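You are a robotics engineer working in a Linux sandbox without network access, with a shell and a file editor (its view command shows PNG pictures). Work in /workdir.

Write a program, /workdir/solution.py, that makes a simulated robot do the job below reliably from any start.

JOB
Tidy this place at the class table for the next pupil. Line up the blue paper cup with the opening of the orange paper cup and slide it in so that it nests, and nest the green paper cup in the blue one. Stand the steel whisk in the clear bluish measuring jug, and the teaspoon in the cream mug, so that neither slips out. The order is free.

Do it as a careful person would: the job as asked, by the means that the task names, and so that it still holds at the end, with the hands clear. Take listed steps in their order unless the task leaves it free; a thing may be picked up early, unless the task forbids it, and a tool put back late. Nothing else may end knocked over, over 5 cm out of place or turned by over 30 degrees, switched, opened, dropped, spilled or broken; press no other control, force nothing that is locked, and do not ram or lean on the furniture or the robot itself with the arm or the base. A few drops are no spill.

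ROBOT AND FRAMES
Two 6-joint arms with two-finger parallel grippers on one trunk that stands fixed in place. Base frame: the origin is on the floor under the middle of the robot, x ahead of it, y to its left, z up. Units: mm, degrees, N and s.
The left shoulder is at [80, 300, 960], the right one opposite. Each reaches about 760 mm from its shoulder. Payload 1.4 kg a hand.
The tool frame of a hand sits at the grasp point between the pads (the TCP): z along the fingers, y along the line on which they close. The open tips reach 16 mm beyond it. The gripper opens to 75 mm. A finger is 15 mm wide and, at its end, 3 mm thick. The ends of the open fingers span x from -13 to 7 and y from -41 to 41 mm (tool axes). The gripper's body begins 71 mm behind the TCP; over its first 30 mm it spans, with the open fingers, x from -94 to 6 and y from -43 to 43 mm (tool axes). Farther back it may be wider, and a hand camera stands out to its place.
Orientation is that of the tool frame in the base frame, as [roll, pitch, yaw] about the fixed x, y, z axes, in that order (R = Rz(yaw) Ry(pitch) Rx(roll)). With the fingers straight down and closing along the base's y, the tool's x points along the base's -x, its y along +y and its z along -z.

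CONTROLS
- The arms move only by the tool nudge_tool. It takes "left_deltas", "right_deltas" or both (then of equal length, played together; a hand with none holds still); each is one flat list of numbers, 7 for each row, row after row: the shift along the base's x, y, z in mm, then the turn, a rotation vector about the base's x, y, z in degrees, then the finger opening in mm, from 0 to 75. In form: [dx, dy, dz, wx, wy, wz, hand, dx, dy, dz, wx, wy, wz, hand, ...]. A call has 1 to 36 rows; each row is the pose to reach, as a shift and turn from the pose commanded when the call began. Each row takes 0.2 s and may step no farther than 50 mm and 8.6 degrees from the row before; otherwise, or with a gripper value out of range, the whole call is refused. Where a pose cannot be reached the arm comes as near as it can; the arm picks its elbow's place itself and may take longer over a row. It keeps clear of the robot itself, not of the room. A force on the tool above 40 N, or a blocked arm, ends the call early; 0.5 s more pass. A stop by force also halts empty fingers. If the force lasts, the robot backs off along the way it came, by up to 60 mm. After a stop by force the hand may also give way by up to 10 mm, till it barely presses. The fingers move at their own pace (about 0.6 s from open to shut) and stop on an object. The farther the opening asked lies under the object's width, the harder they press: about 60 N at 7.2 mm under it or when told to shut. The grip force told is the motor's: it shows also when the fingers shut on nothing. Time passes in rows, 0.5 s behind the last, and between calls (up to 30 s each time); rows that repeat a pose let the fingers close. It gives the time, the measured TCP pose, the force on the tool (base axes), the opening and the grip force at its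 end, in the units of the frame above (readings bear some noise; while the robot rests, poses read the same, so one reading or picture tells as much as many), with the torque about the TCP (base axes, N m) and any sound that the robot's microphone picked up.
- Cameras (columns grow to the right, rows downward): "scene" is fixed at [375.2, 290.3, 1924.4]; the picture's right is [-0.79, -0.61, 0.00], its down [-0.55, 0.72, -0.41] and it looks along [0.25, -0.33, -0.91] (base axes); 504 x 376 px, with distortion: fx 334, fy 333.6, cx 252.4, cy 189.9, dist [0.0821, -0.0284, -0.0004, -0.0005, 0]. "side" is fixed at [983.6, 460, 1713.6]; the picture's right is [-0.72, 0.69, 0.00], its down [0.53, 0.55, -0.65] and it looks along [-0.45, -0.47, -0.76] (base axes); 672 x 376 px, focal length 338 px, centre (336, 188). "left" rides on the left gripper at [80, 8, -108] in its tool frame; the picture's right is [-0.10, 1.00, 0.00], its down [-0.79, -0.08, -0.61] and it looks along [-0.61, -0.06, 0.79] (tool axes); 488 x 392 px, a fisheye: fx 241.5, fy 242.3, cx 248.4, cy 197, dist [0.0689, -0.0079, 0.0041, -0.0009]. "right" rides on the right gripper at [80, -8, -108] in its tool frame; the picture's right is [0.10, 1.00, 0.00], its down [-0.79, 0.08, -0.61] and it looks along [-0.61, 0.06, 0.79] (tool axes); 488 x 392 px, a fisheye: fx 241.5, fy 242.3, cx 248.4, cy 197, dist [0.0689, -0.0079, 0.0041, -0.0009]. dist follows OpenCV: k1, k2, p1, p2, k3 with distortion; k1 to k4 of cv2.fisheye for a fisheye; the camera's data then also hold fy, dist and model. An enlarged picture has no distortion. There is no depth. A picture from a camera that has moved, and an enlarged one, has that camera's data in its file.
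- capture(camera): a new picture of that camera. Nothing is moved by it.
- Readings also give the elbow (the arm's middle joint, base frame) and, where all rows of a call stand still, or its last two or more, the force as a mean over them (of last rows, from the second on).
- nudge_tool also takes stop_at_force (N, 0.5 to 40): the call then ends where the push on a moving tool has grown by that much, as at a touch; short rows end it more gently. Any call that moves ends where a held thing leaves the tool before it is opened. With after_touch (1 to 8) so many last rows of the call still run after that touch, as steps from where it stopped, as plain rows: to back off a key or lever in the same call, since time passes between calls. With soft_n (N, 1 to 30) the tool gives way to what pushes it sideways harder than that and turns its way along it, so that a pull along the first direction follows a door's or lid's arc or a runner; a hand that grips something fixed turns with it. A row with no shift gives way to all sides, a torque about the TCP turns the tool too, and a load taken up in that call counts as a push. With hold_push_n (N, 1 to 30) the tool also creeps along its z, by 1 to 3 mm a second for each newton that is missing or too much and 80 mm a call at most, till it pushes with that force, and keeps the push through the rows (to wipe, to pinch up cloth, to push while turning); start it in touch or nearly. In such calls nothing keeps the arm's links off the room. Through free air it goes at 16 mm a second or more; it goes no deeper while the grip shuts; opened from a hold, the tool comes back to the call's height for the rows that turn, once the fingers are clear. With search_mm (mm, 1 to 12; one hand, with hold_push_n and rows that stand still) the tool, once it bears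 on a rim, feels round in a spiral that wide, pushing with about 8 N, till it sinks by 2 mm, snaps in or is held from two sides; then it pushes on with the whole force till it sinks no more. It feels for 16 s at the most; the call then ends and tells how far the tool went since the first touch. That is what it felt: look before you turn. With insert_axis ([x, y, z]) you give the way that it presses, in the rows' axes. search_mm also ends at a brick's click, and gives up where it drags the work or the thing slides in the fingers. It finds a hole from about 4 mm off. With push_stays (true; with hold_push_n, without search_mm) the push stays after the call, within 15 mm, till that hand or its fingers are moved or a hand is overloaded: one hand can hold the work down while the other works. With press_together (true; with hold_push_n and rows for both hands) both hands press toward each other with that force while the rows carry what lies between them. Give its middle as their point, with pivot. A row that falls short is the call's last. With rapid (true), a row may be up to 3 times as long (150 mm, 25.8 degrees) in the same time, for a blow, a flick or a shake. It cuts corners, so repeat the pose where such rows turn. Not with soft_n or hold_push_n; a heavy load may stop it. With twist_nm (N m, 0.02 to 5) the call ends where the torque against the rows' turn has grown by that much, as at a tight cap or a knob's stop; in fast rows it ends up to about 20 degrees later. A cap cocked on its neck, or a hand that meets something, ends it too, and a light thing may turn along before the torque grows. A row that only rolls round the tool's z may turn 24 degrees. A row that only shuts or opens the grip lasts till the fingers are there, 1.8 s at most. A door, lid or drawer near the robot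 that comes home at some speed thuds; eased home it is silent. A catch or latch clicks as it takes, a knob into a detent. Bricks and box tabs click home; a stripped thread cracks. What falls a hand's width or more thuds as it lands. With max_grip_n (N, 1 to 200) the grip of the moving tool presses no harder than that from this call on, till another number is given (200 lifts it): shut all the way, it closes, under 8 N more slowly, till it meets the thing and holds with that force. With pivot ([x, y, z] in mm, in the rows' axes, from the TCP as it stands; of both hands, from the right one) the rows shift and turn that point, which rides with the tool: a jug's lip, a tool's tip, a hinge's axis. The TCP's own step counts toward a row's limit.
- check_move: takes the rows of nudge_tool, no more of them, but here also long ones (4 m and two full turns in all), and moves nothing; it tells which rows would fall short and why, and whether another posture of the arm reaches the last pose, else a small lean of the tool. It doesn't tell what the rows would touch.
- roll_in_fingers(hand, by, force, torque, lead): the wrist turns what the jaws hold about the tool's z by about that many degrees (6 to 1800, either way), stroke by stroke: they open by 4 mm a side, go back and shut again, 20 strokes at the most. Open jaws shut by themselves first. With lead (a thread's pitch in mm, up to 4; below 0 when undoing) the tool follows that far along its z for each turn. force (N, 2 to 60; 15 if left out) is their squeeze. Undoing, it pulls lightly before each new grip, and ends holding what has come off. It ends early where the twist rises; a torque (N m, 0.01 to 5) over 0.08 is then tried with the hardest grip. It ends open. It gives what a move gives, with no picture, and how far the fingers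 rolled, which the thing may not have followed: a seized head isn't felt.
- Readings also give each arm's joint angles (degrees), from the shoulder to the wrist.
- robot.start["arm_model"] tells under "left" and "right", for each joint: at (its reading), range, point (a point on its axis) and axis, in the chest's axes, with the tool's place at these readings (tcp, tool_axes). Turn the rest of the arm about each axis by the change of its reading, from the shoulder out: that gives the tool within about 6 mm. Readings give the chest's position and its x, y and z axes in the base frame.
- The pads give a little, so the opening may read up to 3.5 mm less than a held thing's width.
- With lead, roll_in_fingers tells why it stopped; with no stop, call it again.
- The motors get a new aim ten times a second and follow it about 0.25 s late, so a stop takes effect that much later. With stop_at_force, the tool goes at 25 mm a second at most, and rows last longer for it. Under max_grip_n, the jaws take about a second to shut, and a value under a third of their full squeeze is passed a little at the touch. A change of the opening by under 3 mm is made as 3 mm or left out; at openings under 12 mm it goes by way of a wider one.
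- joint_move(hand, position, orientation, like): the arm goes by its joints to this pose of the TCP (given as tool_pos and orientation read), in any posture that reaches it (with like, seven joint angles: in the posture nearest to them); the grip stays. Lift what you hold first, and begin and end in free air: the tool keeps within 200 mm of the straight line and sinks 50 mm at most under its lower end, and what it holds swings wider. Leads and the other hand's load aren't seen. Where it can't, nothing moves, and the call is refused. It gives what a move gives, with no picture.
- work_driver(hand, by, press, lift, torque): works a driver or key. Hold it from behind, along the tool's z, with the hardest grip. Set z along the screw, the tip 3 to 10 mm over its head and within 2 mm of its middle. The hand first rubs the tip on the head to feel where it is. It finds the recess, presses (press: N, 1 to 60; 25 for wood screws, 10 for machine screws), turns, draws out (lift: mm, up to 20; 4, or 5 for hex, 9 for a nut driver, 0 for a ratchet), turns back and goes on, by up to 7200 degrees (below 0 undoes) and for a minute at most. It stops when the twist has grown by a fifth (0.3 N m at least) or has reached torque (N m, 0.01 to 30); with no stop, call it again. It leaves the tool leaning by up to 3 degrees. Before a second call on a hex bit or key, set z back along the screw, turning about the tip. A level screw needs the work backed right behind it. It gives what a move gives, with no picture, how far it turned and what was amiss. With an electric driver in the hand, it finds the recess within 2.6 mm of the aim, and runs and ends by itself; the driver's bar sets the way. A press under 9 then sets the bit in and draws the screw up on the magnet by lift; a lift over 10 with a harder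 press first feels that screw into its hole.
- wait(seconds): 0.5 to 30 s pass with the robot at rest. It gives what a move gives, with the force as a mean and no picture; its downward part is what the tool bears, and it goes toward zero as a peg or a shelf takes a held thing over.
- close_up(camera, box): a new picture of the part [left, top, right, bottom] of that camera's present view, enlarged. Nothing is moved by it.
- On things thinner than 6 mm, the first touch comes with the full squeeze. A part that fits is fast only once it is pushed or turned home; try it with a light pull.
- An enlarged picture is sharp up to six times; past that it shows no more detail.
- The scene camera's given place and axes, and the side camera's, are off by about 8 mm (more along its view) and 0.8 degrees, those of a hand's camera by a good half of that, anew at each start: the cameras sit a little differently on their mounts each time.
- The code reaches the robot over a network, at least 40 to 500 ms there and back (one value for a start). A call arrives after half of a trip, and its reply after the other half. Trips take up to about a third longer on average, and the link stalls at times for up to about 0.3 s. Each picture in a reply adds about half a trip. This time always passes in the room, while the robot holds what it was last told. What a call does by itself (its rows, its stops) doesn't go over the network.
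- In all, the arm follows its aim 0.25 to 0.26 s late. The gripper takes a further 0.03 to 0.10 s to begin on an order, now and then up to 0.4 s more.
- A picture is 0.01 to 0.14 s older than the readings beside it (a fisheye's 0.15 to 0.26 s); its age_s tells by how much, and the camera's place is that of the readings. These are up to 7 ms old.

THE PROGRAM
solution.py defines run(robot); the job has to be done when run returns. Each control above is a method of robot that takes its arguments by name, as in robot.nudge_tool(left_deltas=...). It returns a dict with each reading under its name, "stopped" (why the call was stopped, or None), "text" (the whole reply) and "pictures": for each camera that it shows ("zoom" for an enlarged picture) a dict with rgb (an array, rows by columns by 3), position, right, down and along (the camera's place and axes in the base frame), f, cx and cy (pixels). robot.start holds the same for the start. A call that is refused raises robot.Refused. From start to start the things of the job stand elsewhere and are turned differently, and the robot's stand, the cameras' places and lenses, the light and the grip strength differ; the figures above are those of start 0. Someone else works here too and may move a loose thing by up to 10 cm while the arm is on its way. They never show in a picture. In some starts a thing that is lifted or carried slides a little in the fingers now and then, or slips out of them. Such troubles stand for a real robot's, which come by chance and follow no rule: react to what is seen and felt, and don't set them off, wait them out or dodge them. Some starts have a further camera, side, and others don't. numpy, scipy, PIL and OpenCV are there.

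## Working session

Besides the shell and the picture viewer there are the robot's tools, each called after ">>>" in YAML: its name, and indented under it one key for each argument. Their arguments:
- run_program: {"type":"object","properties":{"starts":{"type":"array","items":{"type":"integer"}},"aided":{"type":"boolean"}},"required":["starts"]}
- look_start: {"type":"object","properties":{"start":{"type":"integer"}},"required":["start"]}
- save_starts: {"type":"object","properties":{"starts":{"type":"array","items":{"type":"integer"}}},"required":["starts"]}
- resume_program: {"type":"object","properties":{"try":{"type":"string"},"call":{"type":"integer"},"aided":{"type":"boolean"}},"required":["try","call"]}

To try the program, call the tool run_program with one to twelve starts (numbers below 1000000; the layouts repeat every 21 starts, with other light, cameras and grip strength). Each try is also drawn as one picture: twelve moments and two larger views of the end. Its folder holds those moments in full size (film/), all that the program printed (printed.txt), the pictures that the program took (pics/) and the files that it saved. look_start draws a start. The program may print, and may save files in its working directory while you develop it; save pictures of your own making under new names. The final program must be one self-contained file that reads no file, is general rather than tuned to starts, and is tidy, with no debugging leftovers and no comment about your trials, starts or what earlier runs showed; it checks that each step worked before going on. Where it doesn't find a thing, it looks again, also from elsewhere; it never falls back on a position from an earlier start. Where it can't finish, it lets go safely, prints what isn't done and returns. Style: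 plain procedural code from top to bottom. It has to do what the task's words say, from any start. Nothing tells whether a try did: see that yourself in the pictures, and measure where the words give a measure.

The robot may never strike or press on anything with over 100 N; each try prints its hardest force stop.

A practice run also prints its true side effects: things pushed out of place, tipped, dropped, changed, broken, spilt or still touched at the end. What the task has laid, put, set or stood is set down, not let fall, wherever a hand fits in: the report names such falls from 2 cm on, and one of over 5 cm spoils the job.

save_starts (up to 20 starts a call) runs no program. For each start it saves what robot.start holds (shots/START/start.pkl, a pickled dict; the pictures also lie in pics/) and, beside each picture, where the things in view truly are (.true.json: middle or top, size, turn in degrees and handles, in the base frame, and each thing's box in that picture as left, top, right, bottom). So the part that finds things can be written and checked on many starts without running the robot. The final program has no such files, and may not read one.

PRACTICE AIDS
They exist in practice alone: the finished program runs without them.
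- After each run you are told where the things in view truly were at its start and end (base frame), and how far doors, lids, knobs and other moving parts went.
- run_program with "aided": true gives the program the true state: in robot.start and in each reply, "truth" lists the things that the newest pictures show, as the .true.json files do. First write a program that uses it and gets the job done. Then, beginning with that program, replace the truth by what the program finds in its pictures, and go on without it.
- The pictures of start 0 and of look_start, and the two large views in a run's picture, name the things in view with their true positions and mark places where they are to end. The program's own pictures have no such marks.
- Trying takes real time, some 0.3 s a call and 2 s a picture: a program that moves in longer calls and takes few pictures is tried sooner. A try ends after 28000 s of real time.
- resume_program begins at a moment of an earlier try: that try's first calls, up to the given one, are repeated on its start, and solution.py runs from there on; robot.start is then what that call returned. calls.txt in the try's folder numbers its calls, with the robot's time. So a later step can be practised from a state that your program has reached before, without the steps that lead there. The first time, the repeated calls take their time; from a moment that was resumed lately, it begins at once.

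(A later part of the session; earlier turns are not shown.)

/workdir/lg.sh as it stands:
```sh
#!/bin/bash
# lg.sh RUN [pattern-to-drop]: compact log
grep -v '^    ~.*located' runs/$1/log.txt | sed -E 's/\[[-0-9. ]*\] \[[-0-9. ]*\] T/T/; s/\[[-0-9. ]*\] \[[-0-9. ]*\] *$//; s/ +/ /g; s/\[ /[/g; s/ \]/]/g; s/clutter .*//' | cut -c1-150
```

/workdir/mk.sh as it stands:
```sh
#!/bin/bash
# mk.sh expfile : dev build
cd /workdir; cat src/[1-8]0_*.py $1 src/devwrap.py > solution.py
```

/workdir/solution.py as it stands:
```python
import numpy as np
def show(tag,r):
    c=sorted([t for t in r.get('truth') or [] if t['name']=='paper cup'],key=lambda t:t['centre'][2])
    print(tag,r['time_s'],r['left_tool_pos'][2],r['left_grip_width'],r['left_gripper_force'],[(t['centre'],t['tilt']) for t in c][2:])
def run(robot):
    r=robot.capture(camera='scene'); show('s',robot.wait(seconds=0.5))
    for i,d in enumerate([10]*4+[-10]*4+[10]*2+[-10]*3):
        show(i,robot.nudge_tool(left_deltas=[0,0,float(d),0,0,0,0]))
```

```bash
cd /workdir; cat src/60_tasks.py src/90_run.py src/devwrap.py
```

```text
# ---------------------------------------------------------------- looking

# The likeness above which a thing counts as seen.
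SURE = {"cup": 0.88, "mug": 0.8, "jug": 0.8, "whisk": 0.76, "teaspoon": 0.76}


def prepared(s, camera):
    """The picture with its edges, and with what may hide things in it."""
    robot = [balls for hand, arm in s.arms.items()
             for balls in robot_balls(arm, joints_now(s, arm), s.reading[hand + "_grip_width"])]
    return dict(camera, edges=edge_field(camera["rgb"]), robot=np.vstack(robot), things=s.things)


def place_load(s, arm):
    """Note where the held thing is, as the hand stands now."""
    if arm.held:
        arm.held.thing.position, arm.held.thing.axes = compose(pose_now(s, arm), arm.held.pose)


def look(s, arm, *things):
    """The hand camera's picture, and a close overhead one of these things."""
    own = true_camera(arm, hand_picture(s, arm))
    place_load(s, arm)
    scene = scene_camera(s, s.scene)
    pixels = project(scene, [along(thing, height) for thing in things for height in (0, thing.length)])
    low, high = pixels.min(0), pixels.max(0)
    size = np.array([4, 3]) * max(((high - low + 50) / [4, 3]).max(), scene["f"] / 10)
    return [prepared(s, own), prepared(s, scene_camera(s, zoom(s, (low + high) / 2, *size)))]


def topmost(group):
    return [thing for thing in group if thing.kind == group[0].kind][-1]


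def located(s, thing, cameras, leeway=0.0):
    """Correct the place of a thing, with all that is nested with it; tells whether the pictures show it there."""
    group = stack(s, thing)
    top = topmost(group)
    before, eye = pose_of(top), cameras[0]["position"]
    fit_on_table(top, cameras)
    show(s, 'located', top, cameras, before) #DBG
    if likeness(top, cameras) < SURE[top.kind] - leeway:
        top.position, top.axes = before
        set_eye(cameras[0], eye)
        return False
    for other in group:
        other.position = other.position + (top.position - before[0]) * (other is not top)
    return True


def hidden(thing, cameras):
    return len(supports(thing, cameras)) < 4


def seen_nested(s, cup, cameras):
    """Whether the pictures show the cup, in its colour, nested in the one it was brought to; if so, it is noted there."""
    vessel, last = cup.bound_for, pose_of(cup)
    if not (cup.kind == "cup" and vessel and vessel.seen):
        return False
    cup.position, cup.axes = nested = along(vessel, FLOOR["cup"]), vessel.axes
    fit(cup, cameras, middle_of(cup), errors(np.eye(3)[:2] * 3, np.eye(3) * 4))
    show(s, 'inside', cup, cameras, nested) #DBG
    log(f'   colour {colour_lead(s, cup, cup, cameras[:1], 69, 78):.2f}') #DBG
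    cup.seen = (np.linalg.norm(cup.position - nested[0]) < 16 and angle_between(cup.axes[:, 2], UP) < 12
                and likeness(cup, cameras) > SURE["cup"] and colour_lead(s, cup, cup, cameras[:1], 69, 78) > 0.15)
    (cup.position, cup.axes), cup.inside = (nested, vessel) if cup.seen else (last, None)
    return cup.seen


def opening_view(vessel, cameras):
    """A top view of the vessel's opening, in logarithms of brightness."""
    reach = int(RIMS[vessel.kind][-1]) + 5
    return np.log(blur(mosaic(cameras, level_grid((-reach, reach + 1) * 2, vessel.length) + vessel.position)[0], 0.8) + 25)


def filled(vessel, cameras):
    """Whether the vessel's opening shows something that it did not show while it was empty."""
    view = opening_view(vessel, cameras)
    view -= np.median(view - vessel.empty, (0, 1))
    change = np.maximum(view - cv2.dilate(vessel.empty, disc(1)), cv2.erode(vessel.empty, disc(1)) - view).max(-1)
    log('   filled', vessel.kind, ((change > 0.25) * disc(len(view) // 2)).sum()) #DBG
    return ((change > 0.25) * disc(len(view) // 2)).sum() > 50


def possible(s, guess, camera):
    """Whether a thing could be seen at this place: no other thing is there, or hides much of it."""
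    others = [other for other in s.things.values() if other.seen]
    return (all(apart(middle_of(other), middle_of(guess)) > 45 for other in others)
            and least_gap(others, placed(thing_balls(guess), pose_of(guess)), table=False) > -8
            and in_sight(guess, camera, outline(guess, camera["position"])[0]).mean() > 0.66)


def guesses(s, group, cameras, pictures):
    """The likeliest poses of a group's topmost thing; a single cup may also have fallen over."""
    top, options = topmost(group), []
    for score, guess in candidates(s, cameras, top.kind, FLOOR["cup"] * (len(group) - 1) * (top.kind == "cup")):
        if possible(s, guess, cameras[0]):
            score += colour_lead(s, top, guess, pictures, 25, 72) if top.kind == "cup" else 0
            options.append((score + 0.3 * (apart(guess.position, top.position) < 130), guess))
    yield from [guess for _, guess in sorted(options, key=first_of, reverse=True)[:3]]
    if top.kind == "cup" and len(group) == 1 and "arm" not in cameras[0]:
        yield fallen(s, top, cameras)


def find(s, thing, cameras):
    """Search the table for a thing, with all that is in it; tells whether it was found."""
    group = stack(s, thing)
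    top, last = topmost(group), [pose_of(member) for member in group]
    start, pictures = top.position, cameras + [true_camera(arm, picture) for arm, picture in s.glimpses]
    for guess in guesses(s, group, cameras, pictures):
        for member, (position, _) in zip(group, last):
            member.position, member.seen = position + guess.position - start, True
        top.axes = guess.axes
        if located(s, thing, cameras):
            if thing.kind in HANDLE:
                thing.handle = find_handle(thing, pictures)
            thing.bound_for = None
            return True
        for member, pose in zip(group, last):
            (member.position, member.axes), member.seen = pose, False
    return False


def survey(s):
    """Look over the table from above: what is still in its place, what is in its vessel, and where the rest is."""
    above = [prepared(s, scene_camera(s, tile)) for tile in photograph_table(s)]
    held = [arm.held.thing for arm in s.arms.values() if arm.held]
    things = [thing for thing in s.things.values() if not any(thing is load for load in held)]
    for thing in things:
        if thing.seen and not thing.inside and not located(s, thing, above):
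            for member in stack(s, thing):
                member.seen = False
    for thing in things:
        if thing.kind in PARTS and thing.bound_for and thing.bound_for.seen:
            thing.seen = filled(thing.bound_for, above)
            thing.inside = thing.bound_for if thing.seen else None
        if not thing.seen and not thing.inside:
            find(s, thing, above)
    for thing, vessel in ((s.things[name], s.things[target]) for name, target in STEPS):
        if thing.kind in PARTS and vessel.seen and not thing.bound_for:
            vessel.empty = opening_view(vessel, above)
    s.clutter = find_clutter(s, above)
    survey_report(s, above) #DBG


def viewpoint(s, arm, point, things):
    """A clear posture from which the hand camera sees the point from above and aside, or None."""
    toward = azimuth_of(point - arm.base)
    for rise, back in product((40, 90, 140, 200), (150, 200, 100)):
        q = joints_for(arm, (point + UP * rise - heading(toward) * back, aim(toward, 45 + rise / 8)))
        if joint_room(arm, q) > 5 and clearance(arm, q, things) > 30:
            return q
    return None


def look_elsewhere(s, thing):
    """Search for a thing with the hand cameras: in the vessel it was brought to, then on the table."""
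    vessel = thing.bound_for
    points = [along(vessel, vessel.length)] if vessel else []
    points += [np.array([s.table.front + ahead, y, TABLE + 130]) for y, ahead in product((250, 0, -250), (130, 330))]
    for point in points:
        arm = s.arms["left" if point[1] > -30 else "right"]
        q = viewpoint(s, arm, point, obstacles(s))
        for other in s.arms.values():
            if other is not arm:
                park(s, other)
        if q is not None and travel(s, arm, q):
            cameras = look(s, arm, vessel or thing)
            if seen_nested(s, thing, cameras) or find(s, thing, cameras[:1]):
                break
    for arm in s.arms.values():
        park(s, arm)


# ---------------------------------------------------------------- handling

GRIP_FORCE = {"cup": 15, "whisk": 45, "teaspoon": 35}
# After a missed grip of the teaspoon, the soft arm is sent this much lower, till the fingertips rest on the table.
PRESS = 8.0


def travel(s, arm, goal):
    """Go to a posture past all things; tells whether the arm got there."""
    if miss(s, arm, goal) > 120:
        arm.drift = np.zeros(3)
    path = route(arm, joints_now(s, arm), goal, obstacles(s, arm.held and arm.held.thing))
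    if path is None: log('  NO ROUTE') #DBG
    return path is not None and not any(follow(s, arm, [q], 28 if arm.held else 40) for q in path)


def move_to(s, arm, pose, pace):
    return follow(s, arm, [joints_for(arm, pose)], pace)


def park(s, arm):
    if miss(s, arm, parked(arm)) > 40 and not travel(s, arm, parked(arm)):
        raise_hand(s, arm)


def still_holding(s, arm):
    """Whether the load is still between the fingers; if not, it has to be searched for."""
    if arm.held and s.reading[arm.hand + "_grip_width"] < 0.8:
        log("  LOST load", len(CALLS) - 1, s.reading["stopped"]) #DBG
        place_load(s, arm)
        arm.held.thing.seen, arm.held = False, None
    return arm.held is not None


def sits_well(s, arm):
    """Whether the load is still held as it was taken: a teaspoon can roll onto its flat faces."""
    return still_holding(s, arm) and (arm.held.thing.kind != "teaspoon" or s.reading[arm.hand + "_grip_width"] > 3.5)


def look_at_load(s, arm, *others, play=1.0):
    """Measure how the load sits in the fingers; gives the pictures."""
    thing = arm.held.thing
    cameras = look(s, arm, thing, *others)
    expected = pose_of(thing) #DBG
    fit_in_hand(thing, cameras, pose_now(s, arm), play * (0.7 if thing.kind in PARTS else 1))
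    show(s, 'held' + 'X' * (V['n'] > 1), thing, cameras, expected) #DBG
    arm.held = holding(thing, pose_now(s, arm))
    return cameras


def pick(s, thing, plan):
    """Approach, look, grasp and lift; tells whether the thing is in the hand."""
    arm = plan.arm
    arm.grip = OPENING[thing.kind]
    if not travel(s, arm, plan.postures[0]):
        return False
    for stage in (1, 2):
        before = pose_of(thing)
        if located(s, thing, look(s, arm, thing)):
            plan.poses = [compose(compose(pose_of(thing), inverse(before)), pose) for pose in plan.poses]
            stopped = reach(s, arm, joints_for(arm, plan.poses[stage]), 12, 3)
            status(s, arm, joints_for(arm, plan.poses[stage]), stopped) #DBG
            if not stopped:
                continue
        move_to(s, arm, plan.poses[0], 12)
        return False
    if thing.kind == "teaspoon" and thing.misses:
        move_to(s, arm, raised(plan.poses[-1], -UP * PRESS), 5)
        status(s, arm, joints_for(arm, plan.poses[2]), 'pressed') #DBG
    set_grip(s, arm, 0, max_grip_n=GRIP_FORCE[thing.kind])
    status(s, arm, joints_for(arm, plan.poses[2]), 'closed') #DBG
    arm.held, plan.origin = holding(thing, pose_now(s, arm)), pose_of(thing)
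    move_to(s, arm, raised(plan.poses[-1], UP * 28), 8)
    if still_holding(s, arm):
        look_at_load(s, arm, play=2)
    else:
        thing.misses += 1
    return still_holding(s, arm)


def let_go(s, arm, away):
    """Open the fingers where the hand is, and draw it back by this shift."""
    relax(s, arm)
    set_grip(s, arm, s.reading[arm.hand + "_grip_width"] + 20)
    arm.held.thing.seen, arm.held = False, None
    pose = pose_now(s, arm)
    follow(s, arm, [joints_for(arm, raised(pose, away * share)) for share in (0.5, 1)], 10)


def put_down(s, plan):
    """Set the load on the table, with the hand at the grasp pose of this plan."""
    arm, thing = plan.arm, plan.arm.held.thing
    if travel(s, arm, plan.postures[-1]) and still_holding(s, arm):
        move_to(s, arm, raised(plan.poses[-1], -UP * 2), 8)
        status(s, arm, plan.postures[2], 'down') #DBG
        (thing.position, thing.axes), thing.bound_for = compose(plan.poses[-1], arm.held.pose), None
        let_go(s, arm, (plan.poses[1][0] - plan.poses[2][0]) * 1.5)


def put_back(s, plan):
    """Set the load down where it was taken with this plan, or else on another free spot."""
    arm, thing = plan.arm, plan.arm.held.thing
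    others = obstacles(s, thing)
    for there in [make_thing(thing.kind, *plan.origin)] + [there for _, there in resting_places(s, thing)]:
        if still_holding(s, arm) and least_gap(others, placed(thing_balls(there), pose_of(there)), table=False) > 10:
            taken = compose(plan.poses[-1], arm.held.pose) if thing.kind == "cup" else plan.origin
            change = compose(pose_of(there), inverse(taken))
            down = grasp_plan(arm, there, [compose(change, pose) for pose in plan.poses], others)
            if down:
                put_down(s, down)


def lift_over(s, arm, height):
    """Raise the load till it hangs clear above this height, if the arm can."""
    thing = arm.held.thing
    for q in lifted(arm, joints_now(s, arm), obstacles(s, thing), 6):
        load = placed(thing_balls(thing), compose(pose_at(arm, q), arm.held.pose))
        if (load[:, 2] - load[:, 3]).min() > height + 10:
            follow(s, arm, [q], 28)
            return


def sees_vessel(s, arm, vessel):
    """Measure the load and the vessel under it, from farther back if it is hidden; tells whether it is there."""
    cameras = look_at_load(s, arm, vessel)
    position, axes = pose_now(s, arm)
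    back = joints_for(arm, (position - unit((position - arm.base) * [1, 1, 0]) * 90, axes))
    if (hidden(vessel, cameras) and joint_room(arm, back) > 3
            and clearance(arm, back, obstacles(s, arm.held.thing)) > 10 and travel(s, arm, back)):
        log('  BACKED OFF') #DBG
        cameras = look(s, arm, vessel)
    return located(s, vessel, cameras)


def lowered_in(s, arm, vessel):
    """Whether the pictures show the load's lower end well down inside the vessel."""
    cameras = look_at_load(s, arm, vessel)
    if not hidden(vessel, cameras) and not located(s, vessel, cameras, 0.25):
        return False
    place_load(s, arm)
    x, y, z = (arm.held.thing.position - vessel.position) @ vessel.axes
    log('   lowered', np.array([x, y, z])) #DBG
    return np.hypot(x, y) < radius_at(vessel, 0) - 5 and z < FLOOR[vessel.kind] + 45


def put_in(s, arm, vessel):
    """Carry the load over the vessel, line the two up, lower it in and let go; tells whether it was let go."""
    thing, near = arm.held.thing, None
    lift_over(s, arm, along(vessel, vessel.length)[2])
    for _ in range(2):
        way = sits_well(s, arm) and placing(s, arm, arm.held, vessel, near)
        if not way: log('  NO WAY') #DBG
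        if not (way and travel(s, arm, way[1][0]) and sits_well(s, arm)):
            return False
        if near is None and not sees_vessel(s, arm, vessel):
            return False
        near, postures, thing.bound_for = way[1][0], way[1], vessel
    log(f'   way {way[0]:.1f}') #DBG
    stopped = reach(s, arm, postures[0], 10, 4) or follow(s, arm, postures[1:], 10)
    status(s, arm, postures[-1], stopped) #DBG
    if stopped or not still_holding(s, arm) or not lowered_in(s, arm, vessel):
        follow(s, arm, postures[-2::-1], 10)
        return False
    if thing.kind == "cup":
        let_go(s, arm, UP * 35)
        seen_nested(s, thing, look(s, arm, thing, vessel))
    else:
        let_go(s, arm, -pose_now(s, arm)[1][:, 2] * 55)
        toward, (aside, lean) = azimuth_of(thing.axes[:, 2]), SLANT[thing.kind]
        thing.position, thing.axes = along(vessel, FLOOR[vessel.kind]) - heading(toward) * aside, leaning(toward, lean + 7)
    return True


def step_aside(s, arm):
    """Swing the load outward over the table, so that the overhead camera sees the things."""
    things = obstacles(s, arm.held.thing)
    for swing in (35, 45, 55, 25):
        goal = joints_now(s, arm) - [swing, 0, 0, 0, 0, 0]
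        if still_holding(s, arm) and clearance(arm, goal, things) > 30 and travel(s, arm, goal):
            return


def attempt(s, thing, vessel):
    """One try at a step: put the thing in its vessel, or lay it out better for that; tells if there was a way."""
    known, shift = {}, None
    plan = choose_grasp(s, thing, vessel, thing, known)
    if not plan or plan.cost > 3 and thing.kind != "cup":
        shift = choose_shift(s, thing, vessel, known, plan.cost - 0.5 if plan else 15)
    log("PLAN", thing.kind, plan and f'{plan.cost:.1f} {plan.arm.hand}', shift and (f'{shift[0].cost:.1f} {shift[0].arm.hand}', shift[1].poses[-1][0])) #DBG
    plan = shift[0] if shift else plan
    if not plan:
        return False
    arm = plan.arm
    if pick(s, thing, plan):
        if shift:
            put_down(s, shift[1])
        elif not put_in(s, arm, vessel) and sits_well(s, arm):
            step_aside(s, arm)
            survey(s)
            if vessel.seen and still_holding(s, arm):
                put_in(s, arm, vessel)
    if still_holding(s, arm):
        put_back(s, plan)
    if still_holding(s, arm):
        let_go(s, arm, UP * 35)
    park(s, arm)
    return True


# ---------------------------------------------------------------- the job

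TRIES = 12


def prepare(s):
    """Calibrate the cameras and the arms against each other."""
    for arm in s.arms.values():
        raise_hand(s, arm)
    s.tiles = photograph_table(s)
    map_table(s)
    for arm in s.arms.values():
        if not calibrate(s, arm):
            calibrate(s, arm)
    map_table(s)
    keep(s, 'state2.pkl') #DBG


def open_steps(s):
    return [(name, target) for name, target in STEPS if s.things[name].inside is not s.things[target]]


def work(s):
    """Survey the table and try the next step, until all are seen to be done or their tries are used up."""
    tries, put_off = dict.fromkeys(STEPS, TRIES), dict.fromkeys(STEPS, 0)
    while True:
        survey(s)
        steps = open_steps(s)
        ready = [step for step in steps if tries[step] > 0 and step[1] not in dict(steps)]
        if not ready:
            return
        step = min(ready, key=put_off.get)
        thing, vessel = (s.things[name] for name in step)
        tries[step] -= 1
        if not vessel.seen:
            look_elsewhere(s, stack(s, vessel)[0])
        if not thing.seen and not thing.inside:
            look_elsewhere(s, thing)
        if not thing.inside and not (thing.seen and vessel.seen and attempt(s, thing, vessel)):
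            tries[step] -= 3
            put_off[step] += 1
        log('ROUND', step, tries[step], 'c', len(CALLS) - 1) #DBG


def run(robot):
    s = begin(robot)
    prepare(s)
    work(s)
    for name, target in open_steps(s):
        print(f"Not done: the {name} is not seen in the {target}.")
    if not open_steps(s):
        print("Done: the cups are nested, the teaspoon stands in the mug and the whisk in the jug.")


# ---- development wrapper
import pickle as _pk, time as _time, traceback as _tb
np.set_printoptions(suppress=True, linewidth=200, precision=1)
CALLS = []
def _wrap(robot):
    w = SimpleNamespace(start=robot.start, Refused=robot.Refused)
    CALLS.append(('start', {}, robot.start))
    def make(name):
        def f(**kw):
            r = getattr(robot, name)(**kw); CALLS.append((name, kw, r)); return r
        return f
    for name in ('nudge_tool', 'capture', 'close_up', 'wait', 'check_move', 'joint_move'):
        setattr(w, name, make(name))
    return w
def keep(s, name='state.pkl'):
    r = s.robot; s.robot = None; _pk.dump(s, open(name, 'wb')); s.robot = r
    log('kept', name, 'after call', len(CALLS) - 1)
def restore(robot, name):
    s = _pk.load(open(name, 'rb')); s.robot = robot
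    s.reading = robot.wait(seconds=0.5)
    for h, arm in s.arms.items():
        arm.__dict__.setdefault('drift', np.zeros(3))
        if not hasattr(arm, 'command'):
            C = _pk.load(open(name.rsplit('/', 1)[0] + '/calls.pkl', 'rb')); cmd = read_pose(C[0][2], h)
            for n, kw, r in C:
                d = kw.get(h + '_deltas')
                if d: cmd = (cmd[0] + d[-7:-4], turn(d[-4:-1]) @ cmd[1])
            arm.command = cmd
    if not hasattr(s, 'glimpses'):
        s.glimpses = [(v.arm, v.picture) for v in s.views]; s.clutter = []
        s.things = {name: make_thing(name.split()[-1], np.zeros(3), np.eye(3)) for name in NAMES}; map_table(s)
    for t in s.things.values(): t.__dict__.setdefault('bound_for', None); t.__dict__.setdefault('misses', 0); t.__dict__.setdefault('empty', None); t.profile = PROFILES[t.kind]; t.length = t.profile[-1, 0]
    return s
_run = run
def run(robot):
    try:
        _run(_wrap(robot))
    except Exception:
        _tb.print_exc()
    finally:
        _pk.dump(CALLS, open('calls.pkl', 'wb'))
SHOWN = [0]
def draw(cam, things, colour=(0, 255, 0)):
    im = np.ascontiguousarray(cam['rgb'][..., ::-1]).copy()
    for th in things:
        for pts, c in ((outline(th, cam['position'])[0], (255, 0, 255)), (visible_outline(th, cam)[0], colour)):
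            for u, v in project(cam, pts):
                if 0 <= u < im.shape[1] - 2 and 0 <= v < im.shape[0] - 2: im[int(round(v)), int(round(u))] = c
    return im
def true_of(thing):
    for name, kw, r in CALLS[:-9:-1]:
        c = [t for t in r.get('truth') or [] if t['name'].split()[-1] == thing.kind]
        mid = middle_of(thing) - heading(thing.handle) * -{'mug': 19, 'jug': 15}.get(thing.kind, 0)
        if c:
            t = min(c, key=lambda t: np.linalg.norm(t['centre'] - mid))
            return f"T{np.round(np.array(t['centre']) - mid).astype(int)} z{t['centre'][2]:.0f} t{t['tilt']}/{angle_between(thing.axes[:, 2], UP):.0f}"
    return ''
LOG = open('log.txt', 'w')
def log(*a): print(*a, file=LOG, flush=True)
def show(s, tag, thing, cameras, before):
    mid = thing.length / 2
    if len(cameras) <= 2:
        SHOWN[0] += 1
        ims = [draw(c, [thing]) for c in cameras]; h = max(i.shape[0] for i in ims)
        cv2.imwrite(f'look{SHOWN[0]:02d}_{tag}.jpg', np.hstack([np.pad(i, ((0, h - i.shape[0]), (0, 0), (0, 0))) for i in ims]), [1, 93])
    log(f' [{SHOWN[0]}]' if len(cameras) <= 2 else '    ~', f'c{len(CALLS) - 1}', tag, thing.kind, 'mv', along(thing, mid) - before[0] - before[1][:, 2] * mid, f'{angle_between(thing.axes[:, 2], before[1][:, 2]):.1f}d L{likeness(thing, cameras):.2f}',
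          *([supports(thing, [c]) for c in cameras] if len(cameras) <= 2 else []), true_of(thing), *(['D', cameras[0]['arm'].drift] if 'arm' in cameras[0] else []))
def survey_report(s, above):
    log(f'SURVEY c{len(CALLS) - 1}', 'unseen', [n for n, t in s.things.items() if not t.seen], 'clutter', [(p.position[:2], round(p.profile[0, 1])) for p in s.clutter])
def status(s, arm, q, stopped):
    (p, r), (p1, r1) = pose_at(arm, q), pose_now(s, arm); h = arm.hand
    log(f'   c{len(CALLS) - 1} t{s.reading["time_s"]:.0f} err', p1 - p, f'{np.linalg.norm(turn_of(r @ r1.T)):.1f}', 'F', np.array(s.reading[h + '_ft_force']), 'w', s.reading[h + '_grip_width'], s.reading[h + '_gripper_force'], stopped or '')
```

```bash
cd /workdir; ./mk.sh src/90_run.py; python -c "import ast;ast.parse(open('solution.py').read())"; wc -l solution.py
```

```text
1770 solution.py
```

>>> run_program:
  starts: [23,40,16,12]
  aided: true

```text
start 23: the program ran to its end; ended at 387 s after 259 calls; force stops 0; side effects: none; picture: runs/024_start23/film.png
truly, at the start (base frame, mm): paper cup middle [430.0, 211.0, 902.0], turned -174.0 degrees; paper cup middle [712.0, 145.0, 902.0], turned 153.0 degrees; paper cup middle [609.0, 290.0, 902.0], turned 110.0 degrees; whisk middle [526.0, -254.0, 877.0], turned 85.0 degrees; measuring jug middle [702.0, -199.0, 924.0], turned -144.0 degrees; teaspoon middle [463.0, -5.0, 858.0], turned 33.0 degrees; mug middle [742.0, -26.0, 899.0], turned -95.0 degrees; baking mat middle [655.0, -155.0, 851.0], its own corners [[405.0, 185.0, 851.0], [405.0, -495.0, 851.0], [905.0, -495.0, 851.0], [905.0, 185.0, 851.0]], 100% lying open; baking mat middle [650.0, 553.0, 851.0], its own corners [[400.0, 898.0, 851.0], [400.0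, 208.0, 851.0], [900.0, 208.0, 851.0], [900.0, 898.0, 851.0]], 100% lying open; lidded tub middle [660.0, 540.0, 884.0], turned -164.0 degrees; lidded tub lid middle [660.0, 540.0, 916.0], turned -164.0 degrees; sealed glove box middle [470.0, -330.0, 512.0], turned -85.0 degrees
truly, at the end (base frame, mm): paper cup middle [713.0, 148.0, 936.0], turned 159.0 degrees; paper cup middle [713.0, 148.0, 902.0], turned 149.0 degrees; paper cup middle [712.0, 148.0, 973.0], turned 101.0 degrees; whisk middle [680.0, -168.0, 978.0], turned -40.0 degrees; measuring jug middle [701.0, -197.0, 924.0], turned -142.0 degrees; teaspoon middle [719.0, -2.0, 924.0], turned -20.0 degrees; mug middle [742.0, -26.0, 899.0], turned -95.0 degrees
Done: the cups are nested, the teaspoon stands in the mug and the whisk in the jug.

start 40: the program ran to its end; ended at 459 s after 287 calls; force stops 0; side effects: none; picture: runs/024_start40/film.png
truly, at the start (base frame, mm): paper cup middle [394.0, 266.0, 901.0], turned 96.0 degrees; paper cup middle [520.0, 101.0, 902.0], turned 102.0 degrees; paper cup middle [764.0, 251.0, 902.0], turned -77.0 degrees; whisk middle [479.0, -259.0, 877.0], turned -92.0 degrees; measuring jug middle [712.0, -282.0, 924.0], turned -122.0 degrees; teaspoon middle [557.0, -66.0, 858.0], turned -89.0 degrees; mug middle [776.0, -25.0, 899.0], turned -42.0 degrees; lidded tub middle [660.0, 540.0, 884.0], turned -164.0 degrees; lidded tub lid middle [660.0, 540.0, 916.0], turned -164.0 degrees; baking mat middle [650.0, 553.0, 851.0], its own corners [[400.0, 898.0, 851.0], [400.0, 208.0, 851.0], [900.0, 208.0, 851.0], [900.0, 898.0, 851.0]], 100% lying open; baking mat middle [655.0, -155.0, 851.0], its own corners [[405.0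, 185.0, 851.0], [405.0, -495.0, 851.0], [905.0, -494.0, 851.0], [905.0, 185.0, 851.0]], 100% lying open
truly, at the end (base frame, mm): paper cup middle [524.0, 103.0, 934.0], turned 74.0 degrees; paper cup middle [524.0, 103.0, 900.0], turned 101.0 degrees; paper cup middle [524.0, 103.0, 971.0], turned -83.0 degrees; whisk middle [709.0, -307.0, 979.0], turned 84.0 degrees; measuring jug middle [712.0, -283.0, 924.0], turned -123.0 degrees; teaspoon middle [740.0, -7.0, 922.0], turned -17.0 degrees; mug middle [776.0, -25.0, 899.0], turned -42.0 degrees
Done: the cups are nested, the teaspoon stands in the mug and the whisk in the jug.

start 16: the program ran to its end; ended at 473 s after 287 calls; force stops 0; side effects: none; picture: runs/024_start16/film.png
truly, at the start (base frame, mm): paper cup middle [385.0, 175.0, 901.0], turned 32.0 degrees; paper cup middle [602.0, 99.0, 902.0], turned 176.0 degrees; paper cup middle [690.0, 380.0, 902.0], turned -34.0 degrees; whisk middle [471.0, -265.0, 877.0], turned 72.0 degrees; measuring jug middle [654.0, -353.0, 924.0], turned -56.0 degrees; teaspoon middle [551.0, -35.0, 858.0], turned 171.0 degrees; mug middle [710.0, -29.0, 899.0], turned -40.0 degrees; baking mat middle [655.0, -155.0, 851.0], its own corners [[405.0, 185.0, 851.0], [405.0, -495.0, 851.0], [905.0, -495.0, 851.0], [905.0, 185.0, 851.0]], 100% lying open; lidded tub middle [660.0, 540.0, 884.0], turned -164.0 degrees; lidded tub lid middle [660.0, 540.0, 916.0], turned -164.0 degrees; baking mat middle [650.0, 553.0, 851.0], its own corners [[400.0, 898.0, 851.0], [400.0, 208.0, 851.0], [900.0, 208.0, 851.0], [900.0, 898.0, 851.0]], 100% lying open
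truly, at the end (base frame, mm): paper cup middle [575.0, 92.0, 935.0], turned 7.0 degrees; paper cup middle [575.0, 92.0, 901.0], turned 178.0 degrees; paper cup middle [575.0, 92.0, 969.0], turned -62.0 degrees; whisk middle [637.0, -305.0, 977.0], turned -76.0 degrees; measuring jug middle [654.0, -353.0, 924.0], turned -56.0 degrees; teaspoon middle [721.0, -16.0, 925.0], turned 179.0 degrees; mug middle [710.0, -28.0, 899.0], turned -39.0 degrees
Done: the cups are nested, the teaspoon stands in the mug and the whisk in the jug.

start 12: the program ran to its end; ended at 484 s after 291 calls; force stops 0; side effects: none; picture: runs/024_start12/film.png
truly, at the start (base frame, mm): paper cup middle [477.0, 339.0, 902.0], turned 105.0 degrees; paper cup middle [602.0, 100.0, 902.0], turned 179.0 degrees; paper cup middle [668.0, 339.0, 902.0], turned -23.0 degrees; whisk middle [434.0, -221.0, 877.0], turned 49.0 degrees; measuring jug middle [720.0, -200.0, 924.0], turned 145.0 degrees; teaspoon middle [429.0, 24.0, 858.0], turned -156.0 degrees; mug middle [737.0, 76.0, 899.0], turned -26.0 degrees; baking mat middle [655.0, -155.0, 851.0], its own corners [[405.0, 185.0, 851.0], [405.0, -495.0, 851.0], [905.0, -495.0, 851.0], [905.0, 185.0, 851.0]], 100% lying open; sealed glove box middle [470.0, -330.0, 512.0], turned -85.0 degrees; lidded tub middle [660.0, 540.0, 884.0], turned -164.0 degrees; baking mat middle [650.0, 553.0, 851.0], its own corners [[400.0, 898.0, 851.0], [400.0, 208.0, 851.0], [900.0, 208.0, 851.0], [900.0, 898.0, 851.0]], 100% lying open; lidded tub lid middle [660.0, 540.0, 916.0], turned -164.0 degrees
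truly, at the end (base frame, mm): paper cup middle [604.0, 106.0, 938.0], turned 92.0 degrees; paper cup middle [604.0, 106.0, 901.0], turned 178.0 degrees; paper cup middle [604.0, 106.0, 975.0], turned -33.0 degrees; whisk middle [699.0, -184.0, 976.0], turned -40.0 degrees; measuring jug middle [719.0, -200.0, 924.0], turned 144.0 degrees; teaspoon middle [714.0, 100.0, 918.0], turned -65.0 degrees; mug middle [737.0, 76.0, 899.0], turned -26.0 degrees
Done: the cups are nested, the teaspoon stands in the mug and the whisk in the jug.
```

```bash
cd /workdir; ./lg.sh 024_start16
```

```text
kept state2.pkl after call 52
SURVEY c64 unseen [] 
PLAN cup 0.0 left None
 [1] c68 located cup mv [0.4 0.1 0.] 0.0d L1.30 T[7 1 0] z901 t2/0 D [-0.1 0.1 -1.]
 c70 t128 err [-0. -0.7 1.1] 0.1 F [1.1 0. -2.2] w 40.0 0.1 
 [2] c73 located cup mv [-0.1 0. 0.] 0.0d L1.29 T[7 0 0] z901 t2/0 D [-1.4 -1.5 -1.4]
 c74 t133 err [-0.9 -0. -1.4] 0.4 F [-1.1 -0.7 3.1] w 40.0 0.1 
 c75 t136 err [-0. 1. -3.8] 0.8 F [-0.5 0.3 0.6] w 7.0 17.0 closed
 [3] c79 held cup mv [2.1 0.5 -1.1] 2.8d L1.30 T[5 0 1] z935 t4/4 D [-0.7 -1. -1.4]
 [4] c84 held cup mv [-0.5 -0.6 0.1] 0.2d L1.30 T[5 1 -1] z1020 t1/0 D [0.1 -1.2 0.2]
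 [5] c84 located cup mv [0.1 -1.4 0.] 0.0d L1.38 T[5 3 1] z902 t0/0 D [-0.4 -1.4 0.5]
 way 0.0
 c87 t155 err [-0.3 0.1 -6.8] 0.7 F [6.5 -2.8 1.1] w 7.0 15.5 
 [6] c90 held cup mv [0.9 1.3 0.1] 0.4d L1.23 T[5 1 -1] z938 t0/0 D [0.5 -0.4 0.4]
 [7] c90 located cup mv [-0. -0.7 0.] 0.0d L1.33 T[5 3 0] z901 t0/0 D [-0. -2.2 -0.7]
 lowered [-0.9 0.4 37.]
 [8] c96 inside cup mv [0.1 1.5 -1.1] 0.4d L1.32 T[5 2 1] z935 t0/0 D [-0. -2.2 -0.7]
 colour 0.94
ROUND ('blue cup', 'orange cup') 11 c 98
SURVEY c110 unseen [] 
PLAN teaspoon None ('1.3 right', array([431.3, 69.2, 871.7]))
 [9] c115 located teaspoon mv [-0.1 -0.2 -0.] 0.2d L1.05 T[5 2 0] z858 t3/94 D [0.5 2.3 0.7]
 c118 t214 err [-2.4 -1. -5.9] 0.7 F [-4.5 -2.6 -1.9] w 26.1 0.1 
 [10] c121 located teaspoon mv [0.4 0.2 -0.] 0.7d L1.02 T[5 2 0] z858 t3/94 D [0.2 4.5 0.6]
 c122 t218 err [2.4 1.6 0.7] 0.4 F [4.3 1.7 3.] w 26.1 0.1 
 c123 t221 err [2.8 0.5 1.2] 0.3 F [-3.1 -1.3 -0.1] w 6.1 35.8 closed
 [11] c127 held teaspoon mv [-0.4 0. 1.3] 3.0d L0.90 T[6 1 -1] z889 t1/97 D [-0.5 3.9 1.]
 c130 t234 err [1.7 0.4 -0.3] 0.2 F [1.5 0.9 2.7] w 6.1 36.1 down
ROUND ('teaspoon', 'mug') 11 c 135
SURVEY c147 unseen [] 
PLAN teaspoon 1.4 left None
 [12] c151 located teaspoon mv [0.4 2.2 -0.] 1.3d L1.05 T[5 -1 0] z858 t9/94 D [-0.2 -0.8 0.1]
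 c152 t272 err [-0. -0.5 -2.] 0.3 F [6.3 -1.6 0.6] w 27.0 0.0 
 [13] c155 located teaspoon mv [0.4 -0.3 -0.] 0.3d L1.04 T[5 -1 0] z858 t9/94 D [-0.2 -0.8 -0.1]
 c156 t277 err [-0.4 -0.6 -0.7] 0.1 F [1. -0.1 2.6] w 27.0 0.1 
 c157 t279 err [-0.1 -0.7 -0.9] 0.1 F [-2.8 1.8 0.8] w 6.4 48.9 closed
 [14] c161 held teaspoon mv [0.2 -0.5 -1.2] 2.0d L1.11 T[5 -3 0] z884 t12/92 D [-0.2 -0.8 -0.1]
 [15] c168 held teaspoon mv [2.3 -0.5 -0.6] 5.2d L0.77 T[0 3 -3] z1029 t85/3 D [0.5 -0.4 0.3]
 [16] c168 located mug mv [-0. 1.2 0.] 0.0d L1.31 T[4 3 0] z899 t0/0 D [-0. -2.1 -2.1]
 way 1.0
 c172 t308 err [-0.9 -0.6 -1.4] 0.4 F [0.1 -0.7 1.3] w 6.4 49.4 
 [17] c175 held teaspoon mv [1.7 -0.9 1.1] 0.8d L0.63 T[0 3 -1] z933 t88/1 D [1.6 -2.9 -1.6]
 [18] c175 located mug mv [0.7 -1.2 0.] 0.0d L1.29 T[3 4 0] z899 t0/0 D [-0.7 -5. -2.8]
 lowered [9.5 -2.8 12.3]
ROUND ('teaspoon', 'mug') 10 c 181
 filled mug 583
SURVEY c193 unseen [] 
PLAN whisk 0.0 right None
 [19] c197 located whisk mv [2.2 -1. 0.] 1.6d L0.83 T[10 9 7] z877 t1/94 D [0.2 0. 0.1]
 c198 t343 err [0.5 -0.7 -1.9] 0.2 F [1.9 1.5 1.7] w 44.1 0.0 
 [20] c201 located whisk mv [1.4 2.7 0.] 0.2d L1.01 T[8 6 7] z877 t1/94 D [-0.6 -1.2 0.3]
 c202 t348 err [1.4 -0.5 -1.4] 0.2 F [-0.7 -0.9 1.6] w 44.1 0.0 
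 c203 t350 err [3.6 -0.5 -1.8] 0.5 F [3.2 -1.2 4.] w 19.7 40.2 closed
 [21] c207 held whisk mv [2.8 0.5 -1.5] 0.8d L0.97 T[9 4 9] z905 t4/93 D [-0.1 -0.6 -0.1]
 [22] c214 held whisk mv [3.1 2.9 -2.6] 1.5d L0.90 T[1 4 0] z1130 t96/26 D [1. 2.7 -1.9]
 [23] c214 located jug mv [-0.4 0.2 0.] 0.0d L1.04 T[7 4 0] z924 t0/0 D [1.1 2.8 -1.9]
 way 0.1
 c220 t384 err [0.2 -0.8 -3.3] 0.5 F [0. 0.7 2.] w 19.4 39.7 
 [24] c223 held whisk mv [2.5 0.9 -1.8] 1.5d L1.05 T[-1 2 -1] z985 t98/26 D [1.5 3.4 -2.3]
 [25] c223 located jug mv [0.3 0. 0.] 0.0d L1.24 T[7 4 0] z924 t0/0 D [1.4 3. -2.9]
 lowered [4.3 -20. 5.]
ROUND ('whisk', 'jug') 11 c 227
 filled jug 665
 filled mug 579
SURVEY c239 unseen [] 
PLAN cup 0.0 left None
 [26] c243 located cup mv [-0. -0.1 0.] 0.0d L1.39 T[3 0 1] z902 t0/0 D [0.5 1. -1.8]
 c244 t417 err [0.3 0.5 0.7] 0.3 F [-8.5 -0.4 -2.1] w 40.3 0.0 
 [27] c247 located cup mv [-0.2 -0.1 0.] 0.0d L1.25 T[4 1 1] z902 t0/0 D [0.7 1.4 -1.8]
 c249 t423 err [-0.1 0.6 -2.1] 0.2 F [-1. -0.1 -2.] w 40.3 0.0 
 c250 t427 err [1.5 0.3 2.] 0.5 F [5.8 1.3 1.8] w 5.8 19.5 closed
 [28] c254 held cup mv [1.6 0.1 2.9] 1.6d L1.22 T[4 1 0] z928 t1/1 D [0.8 1.1 -1.8]
 [29] c260 held cup mv [4.4 -1.2 -0.8] 4.1d L1.27 T[5 1 -1] z1049 t3/3 D [1.4 0.4 -0.]
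 [30] c260 located cup mv [-0.1 0.2 0.] 0.0d L1.28 T[5 1 1] z936 t0/0 D [0.7 -0.3 -1.4]
 way 1.2
 c264 t449 err [-0.7 -0.4 -1.] 0.2 F [0.1 -0.4 1.3] w 4.9 14.6 
 [31] c267 held cup mv [1. 0.1 0.1] 0.5d L1.20 T[5 1 1] z980 t0/1 D [1.2 0.1 -1.3]
 [32] c267 located cup mv [0.3 0.1 0.] 0.0d L1.19 T[4 1 1] z936 t0/0 D [-0.2 -0.4 -1.8]
 lowered [-1.6 -1.4 43.4]
 [33] c273 inside cup mv [-11.9 -2.7 1.] 3.4d L1.18 T[1 -1 0] z970 t0/3 D [-0.2 -0.4 -1.8]
 colour 0.91
ROUND ('green cup', 'blue cup') 11 c 275
 filled jug 655
 filled mug 570
SURVEY c287 unseen [] 
```

View /workdir/runs/024_start16/film.png

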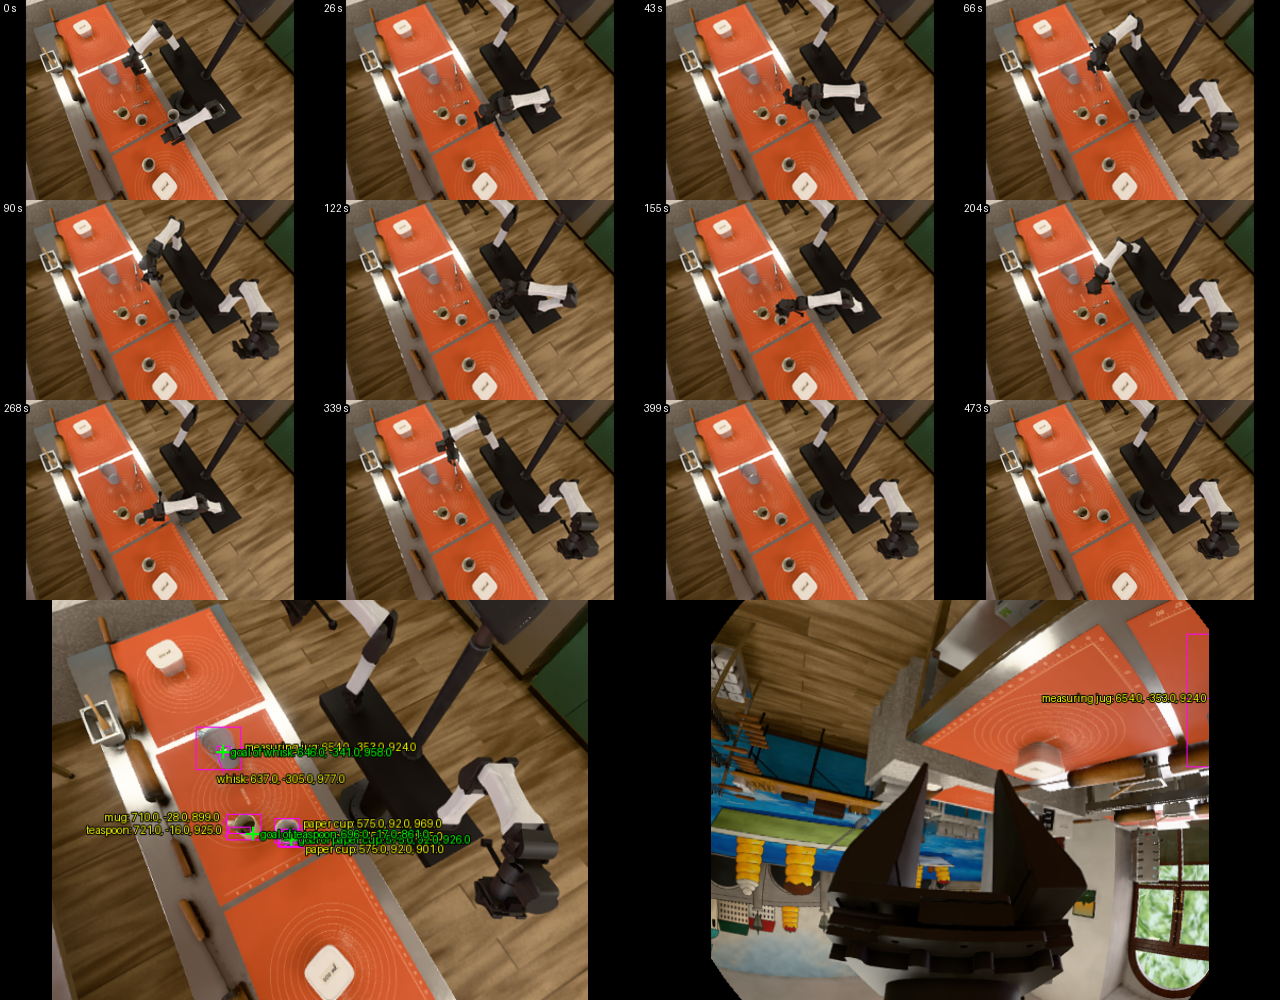

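```bash
cd /workdir; cat cuptl.py; export OMP_NUM_THREADS=1; python cuptl.py 024_start16 2>&1 | tail -30
```

```text
"""timeline of the cups near the orange one"""
import pickle,numpy as np,sys
for run in sys.argv[1:]:
    C=pickle.load(open(f'runs/{run}/calls.pkl','rb')); T=C[0][2].get('truth')
    o=np.array([t for t in T if t['name']=='paper cup'][1]['centre']); o0=o.copy(); tm=0; out=[]; last=None
    for i,(n,kw,r) in enumerate(C):
        tm=r.get('time_s',tm)
        c=sorted([t for t in r.get('truth') or [] if t['name']=='paper cup' and np.hypot(*(t['centre']-o)[:2])<40],key=lambda t:t['centre'][2])
        if c and c[0]['centre'][2]<915:
            o=np.array(c[0]['centre']); key=(len(c),*np.round((o-o0)[:2]/3),round(c[-1]['centre'][2]/10))
            if key!=last and len(c)>1: out.append(f"c{i} {tm:.0f}s ({(o-o0)[0]:.0f},{(o-o0)[1]:.0f}) "+'/'.join(f"{t['centre'][2]:.0f}t{t['tilt']}" for t in c))
            last=key
    print(run,' | '.join(out))
024_start16 c81 146s (0,0) 902t0/1020t1 | c87 155s (0,0) 901t0/938t0 | c256 437s (-1,0) 902t0/936t0/1086t9 | c257 439s (-1,0) 902t0/936t0/1049t3 | c264 449s (-1,0) 902t0/936t0/980t0 | c269 456s (-4,-1) 902t0/936t0/970t0 | c270 458s (-10,-3) 902t0/936t0/969t0 | c271 459s (-13,-4) 902t0/936t0/969t0 | c272 459s (-14,-5) 902t0/936t0/969t0 | c274 465s (-27,-7) 901t0/935t0/969t0
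```

```bash
cd /workdir; for s in 23 40 12; do echo == $s; ./lg.sh 024_start$s | grep -E 'PLAN|LOST|heldX|NO |BACK|REFUS|lowered|inside|unseen \[.+\]|Trace' | cut -c1-130; done
```

```text
== 23
PLAN cup 2.1 left None
 BACKED OFF
 lowered [0.7 0.5 48.7]
 [8] c99 inside cup mv [1. -0.1 1.2] 0.8d L1.11 T[-4 3 -1] z935 t0/1 D [1.5 -1.9 -0.3]
PLAN teaspoon 3.5 left None
 lowered [-7.9 0.1 19.]
PLAN whisk 1.0 right None
 lowered [11.5 -16.4 7.1]
PLAN cup 3.1 left None
 BACKED OFF
 lowered [5.1 -0.5 64.9]
 [30] c245 inside cup mv [1.9 2.5 4.3] 0.2d L1.07 T[-4 3 -1] z973 t0/0 D [-0.9 -2.3 -1.9]
== 40
PLAN cup 0.0 right None
 BACKED OFF
 lowered [0.3 1.3 41.1]
 [8] c99 inside cup mv [-0.4 0.4 -0.1] 3.7d L1.34 T[7 -2 1] z936 t4/4 D [0.6 -0.2 1.]
PLAN teaspoon None ('2.7 right', array([422.7, 187. , 872.3]))
PLAN teaspoon 3.8 left None
 lowered [3.7 -0.7 18.2]
PLAN whisk 0.7 right None
 lowered [-8.5 21.5 4.8]
PLAN cup 1.1 left None
 BACKED OFF
 lowered [-2.3 -0.3 41.9]
 [33] c275 inside cup mv [1.3 -0.2 0.8] 1.0d L1.22 T[6 -1 1] z971 t0/1 D [1.6 0.6 0.4]
== 12
PLAN cup 0.0 left None
 BACKED OFF
 lowered [-1.3 0.2 35.3]
 [8] c94 inside cup mv [1.6 -0.2 1.4] 0.5d L1.23 T[1 -7 1] z938 t0/0 D [1.6 0.2 -1.9]
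PLAN teaspoon 6.3 left ('0.7 left', array([424. , 255.6, 872.]))
PLAN teaspoon 3.1 left None
 lowered [9.8 -11.1 19.4]
PLAN whisk None ('0.0 right', array([424. , -311.3, 873.5]))
PLAN whisk 0.0 right None
 lowered [7.5 -20.5 4.8]
PLAN cup 0.0 left None
 lowered [-1. -0.1 47.7]
 [36] c281 inside cup mv [-2.6 7. 2.4] 0.6d L1.15 T[1 -7 3] z975 t0/1 D [0.3 -0.7 -4.9]
```

```bash
cd /workdir; export OMP_NUM_THREADS=1; ls runs | tr '\n' ' '; cat > walk.py <<'E'
import pickle,numpy as np,sys,glob,os
for d in sorted(glob.glob('runs/0*')):
    if not os.path.exists(d+'/calls.pkl') or int(d[5:8])<int(sys.argv[1]): continue
    try: C=pickle.load(open(d+'/calls.pkl','rb'))
    except Exception: continue
    T=C[0][2].get('truth')
    if not T or len(C)<150: continue
    cups=[t for t in T if t['name']=='paper cup']
    if len(cups)<3: continue
    o=np.array(cups[1]['centre']); o0=o.copy(); tm=0; rows=[]
    for i,(n,kw,r) in enumerate(C):
        tm=r.get('time_s',tm)
        c=sorted([t for t in r.get('truth') or [] if t['name']=='paper cup' and np.hypot(*(t['centre']-o)[:2])<40],key=lambda t:t['centre'][2])
        if c and c[0]['centre'][2]<915:
            o=np.array(c[0]['centre'])
            if len(c)==3 and c[2]['centre'][2]<979: rows.append((tm,*(o-o0)[:2],*[t['centre'][2] for t in c]))
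    if rows:
        rows=np.array(rows); t0=rows[0,0]; out=[]; last=-9
        for r in rows:
            if r[0]-last>=3 or r is rows[-1]: out.append(f"{r[0]-t0:.0f}s:{np.hypot(*(r[1:3]-rows[0,1:3])):.0f}"); last=r[0]
        print(d[5:], 'start', rows[0,1:3].round(), 'z',rows[-1,3:].round(), ' '.join(out[:14]))
E
python walk.py 5
```

```text
002_start1 003_start1 004_start9 005_start2 005_start7 006_start0 006_start10 006_start15 006_start19 006_start3 006_start5 006_start6 006_start8 007_start6 008_start0 009_start0 010_start0 011_start0 012_start0 013_start5 014_start0 015_start0 016_start0 017_start1 017_start5 018_start0 019_start0 020_start12 020_start19 020_start2 020_start4 020_start8 020_start9 021_start12 021_start16 021_start23 021_start24 021_start36 021_start40 022_start16 023_start16 024_start12 024_start16 024_start23 024_start40 017_start1 start [0. 0.] z [902. 936. 973.] 0s:0 4s:2 8s:2 12s:2 27s:2 32s:2 35s:2 38s:7 43s:13 49s:16 66s:16 71s:16 74s:16 77s:29
017_start5 start [ 2. -1.] z [901. 937. 972.] 0s:0 3s:4 10s:4 30s:4 34s:4 37s:4 42s:4 46s:4 61s:4 65s:4 68s:4 73s:4 76s:4
020_start12 start [0. 0.] z [900. 935. 972.] 0s:0 3s:0 8s:0 40s:0 46s:0 50s:1 54s:7 60s:8 63s:9 67s:10 73s:14 96s:14 100s:14 104s:14
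020_start19 start [ 1. -1.] z [900. 934. 968.] 0s:0 3s:0 6s:1 10s:1 14s:1 36s:1 41s:1 44s:1 48s:19 52s:27 56s:31 59s:28 63s:20 67s:11
020_start4 start [ 3. -1.] z [901. 935. 969.] 0s:0 4s:0 7s:0 14s:1 30s:1 35s:1 39s:1 43s:2 47s:3 51s:3 54s:3 60s:3 75s:3 80s:3
020_start8 start [-1. -2.] z [900. 934. 970.] 0s:0 4s:1 8s:1 15s:1 42s:1 48s:1 52s:1 57s:1 62s:2 66s:2 69s:2 73s:3 78s:3 98s:3
020_start9 start [-1.  0.] z [900. 934. 968.] 0s:0 4s:0 8s:1 15s:1 32s:1 36s:1 40s:1 45s:6 49s:8 53s:8 56s:8 61s:8 65s:8 69s:8
021_start12 start [13. -5.] z [900. 934. 968.] 0s:0 8s:3
021_start16 start [ 17. -11.] z [902. 936. 973.] 0s:0 4s:1 7s:1 12s:1
021_start24 start [-7.  1.] z [900. 937. 971.] 0s:0 3s:11 8s:16
021_start36 start [2. 7.] z [900. 938. 971.] 0s:0 3s:12 8s:23 22s:23 27s:23 32s:23 38s:23 43s:23 50s:23
024_start12 start [1. 2.] z [901. 938. 975.] 0s:0 3s:4 8s:4
024_start16 start [-4. -1.] z [901. 935. 969.] 0s:0 3s:9 9s:24
024_start23 start [2. 1.] z [902. 936. 973.] 0s:0 4s:2 10s:2
024_start40 start [4. 3.] z [900. 934. 971.] 0s:0 3s:1 10s:1
```

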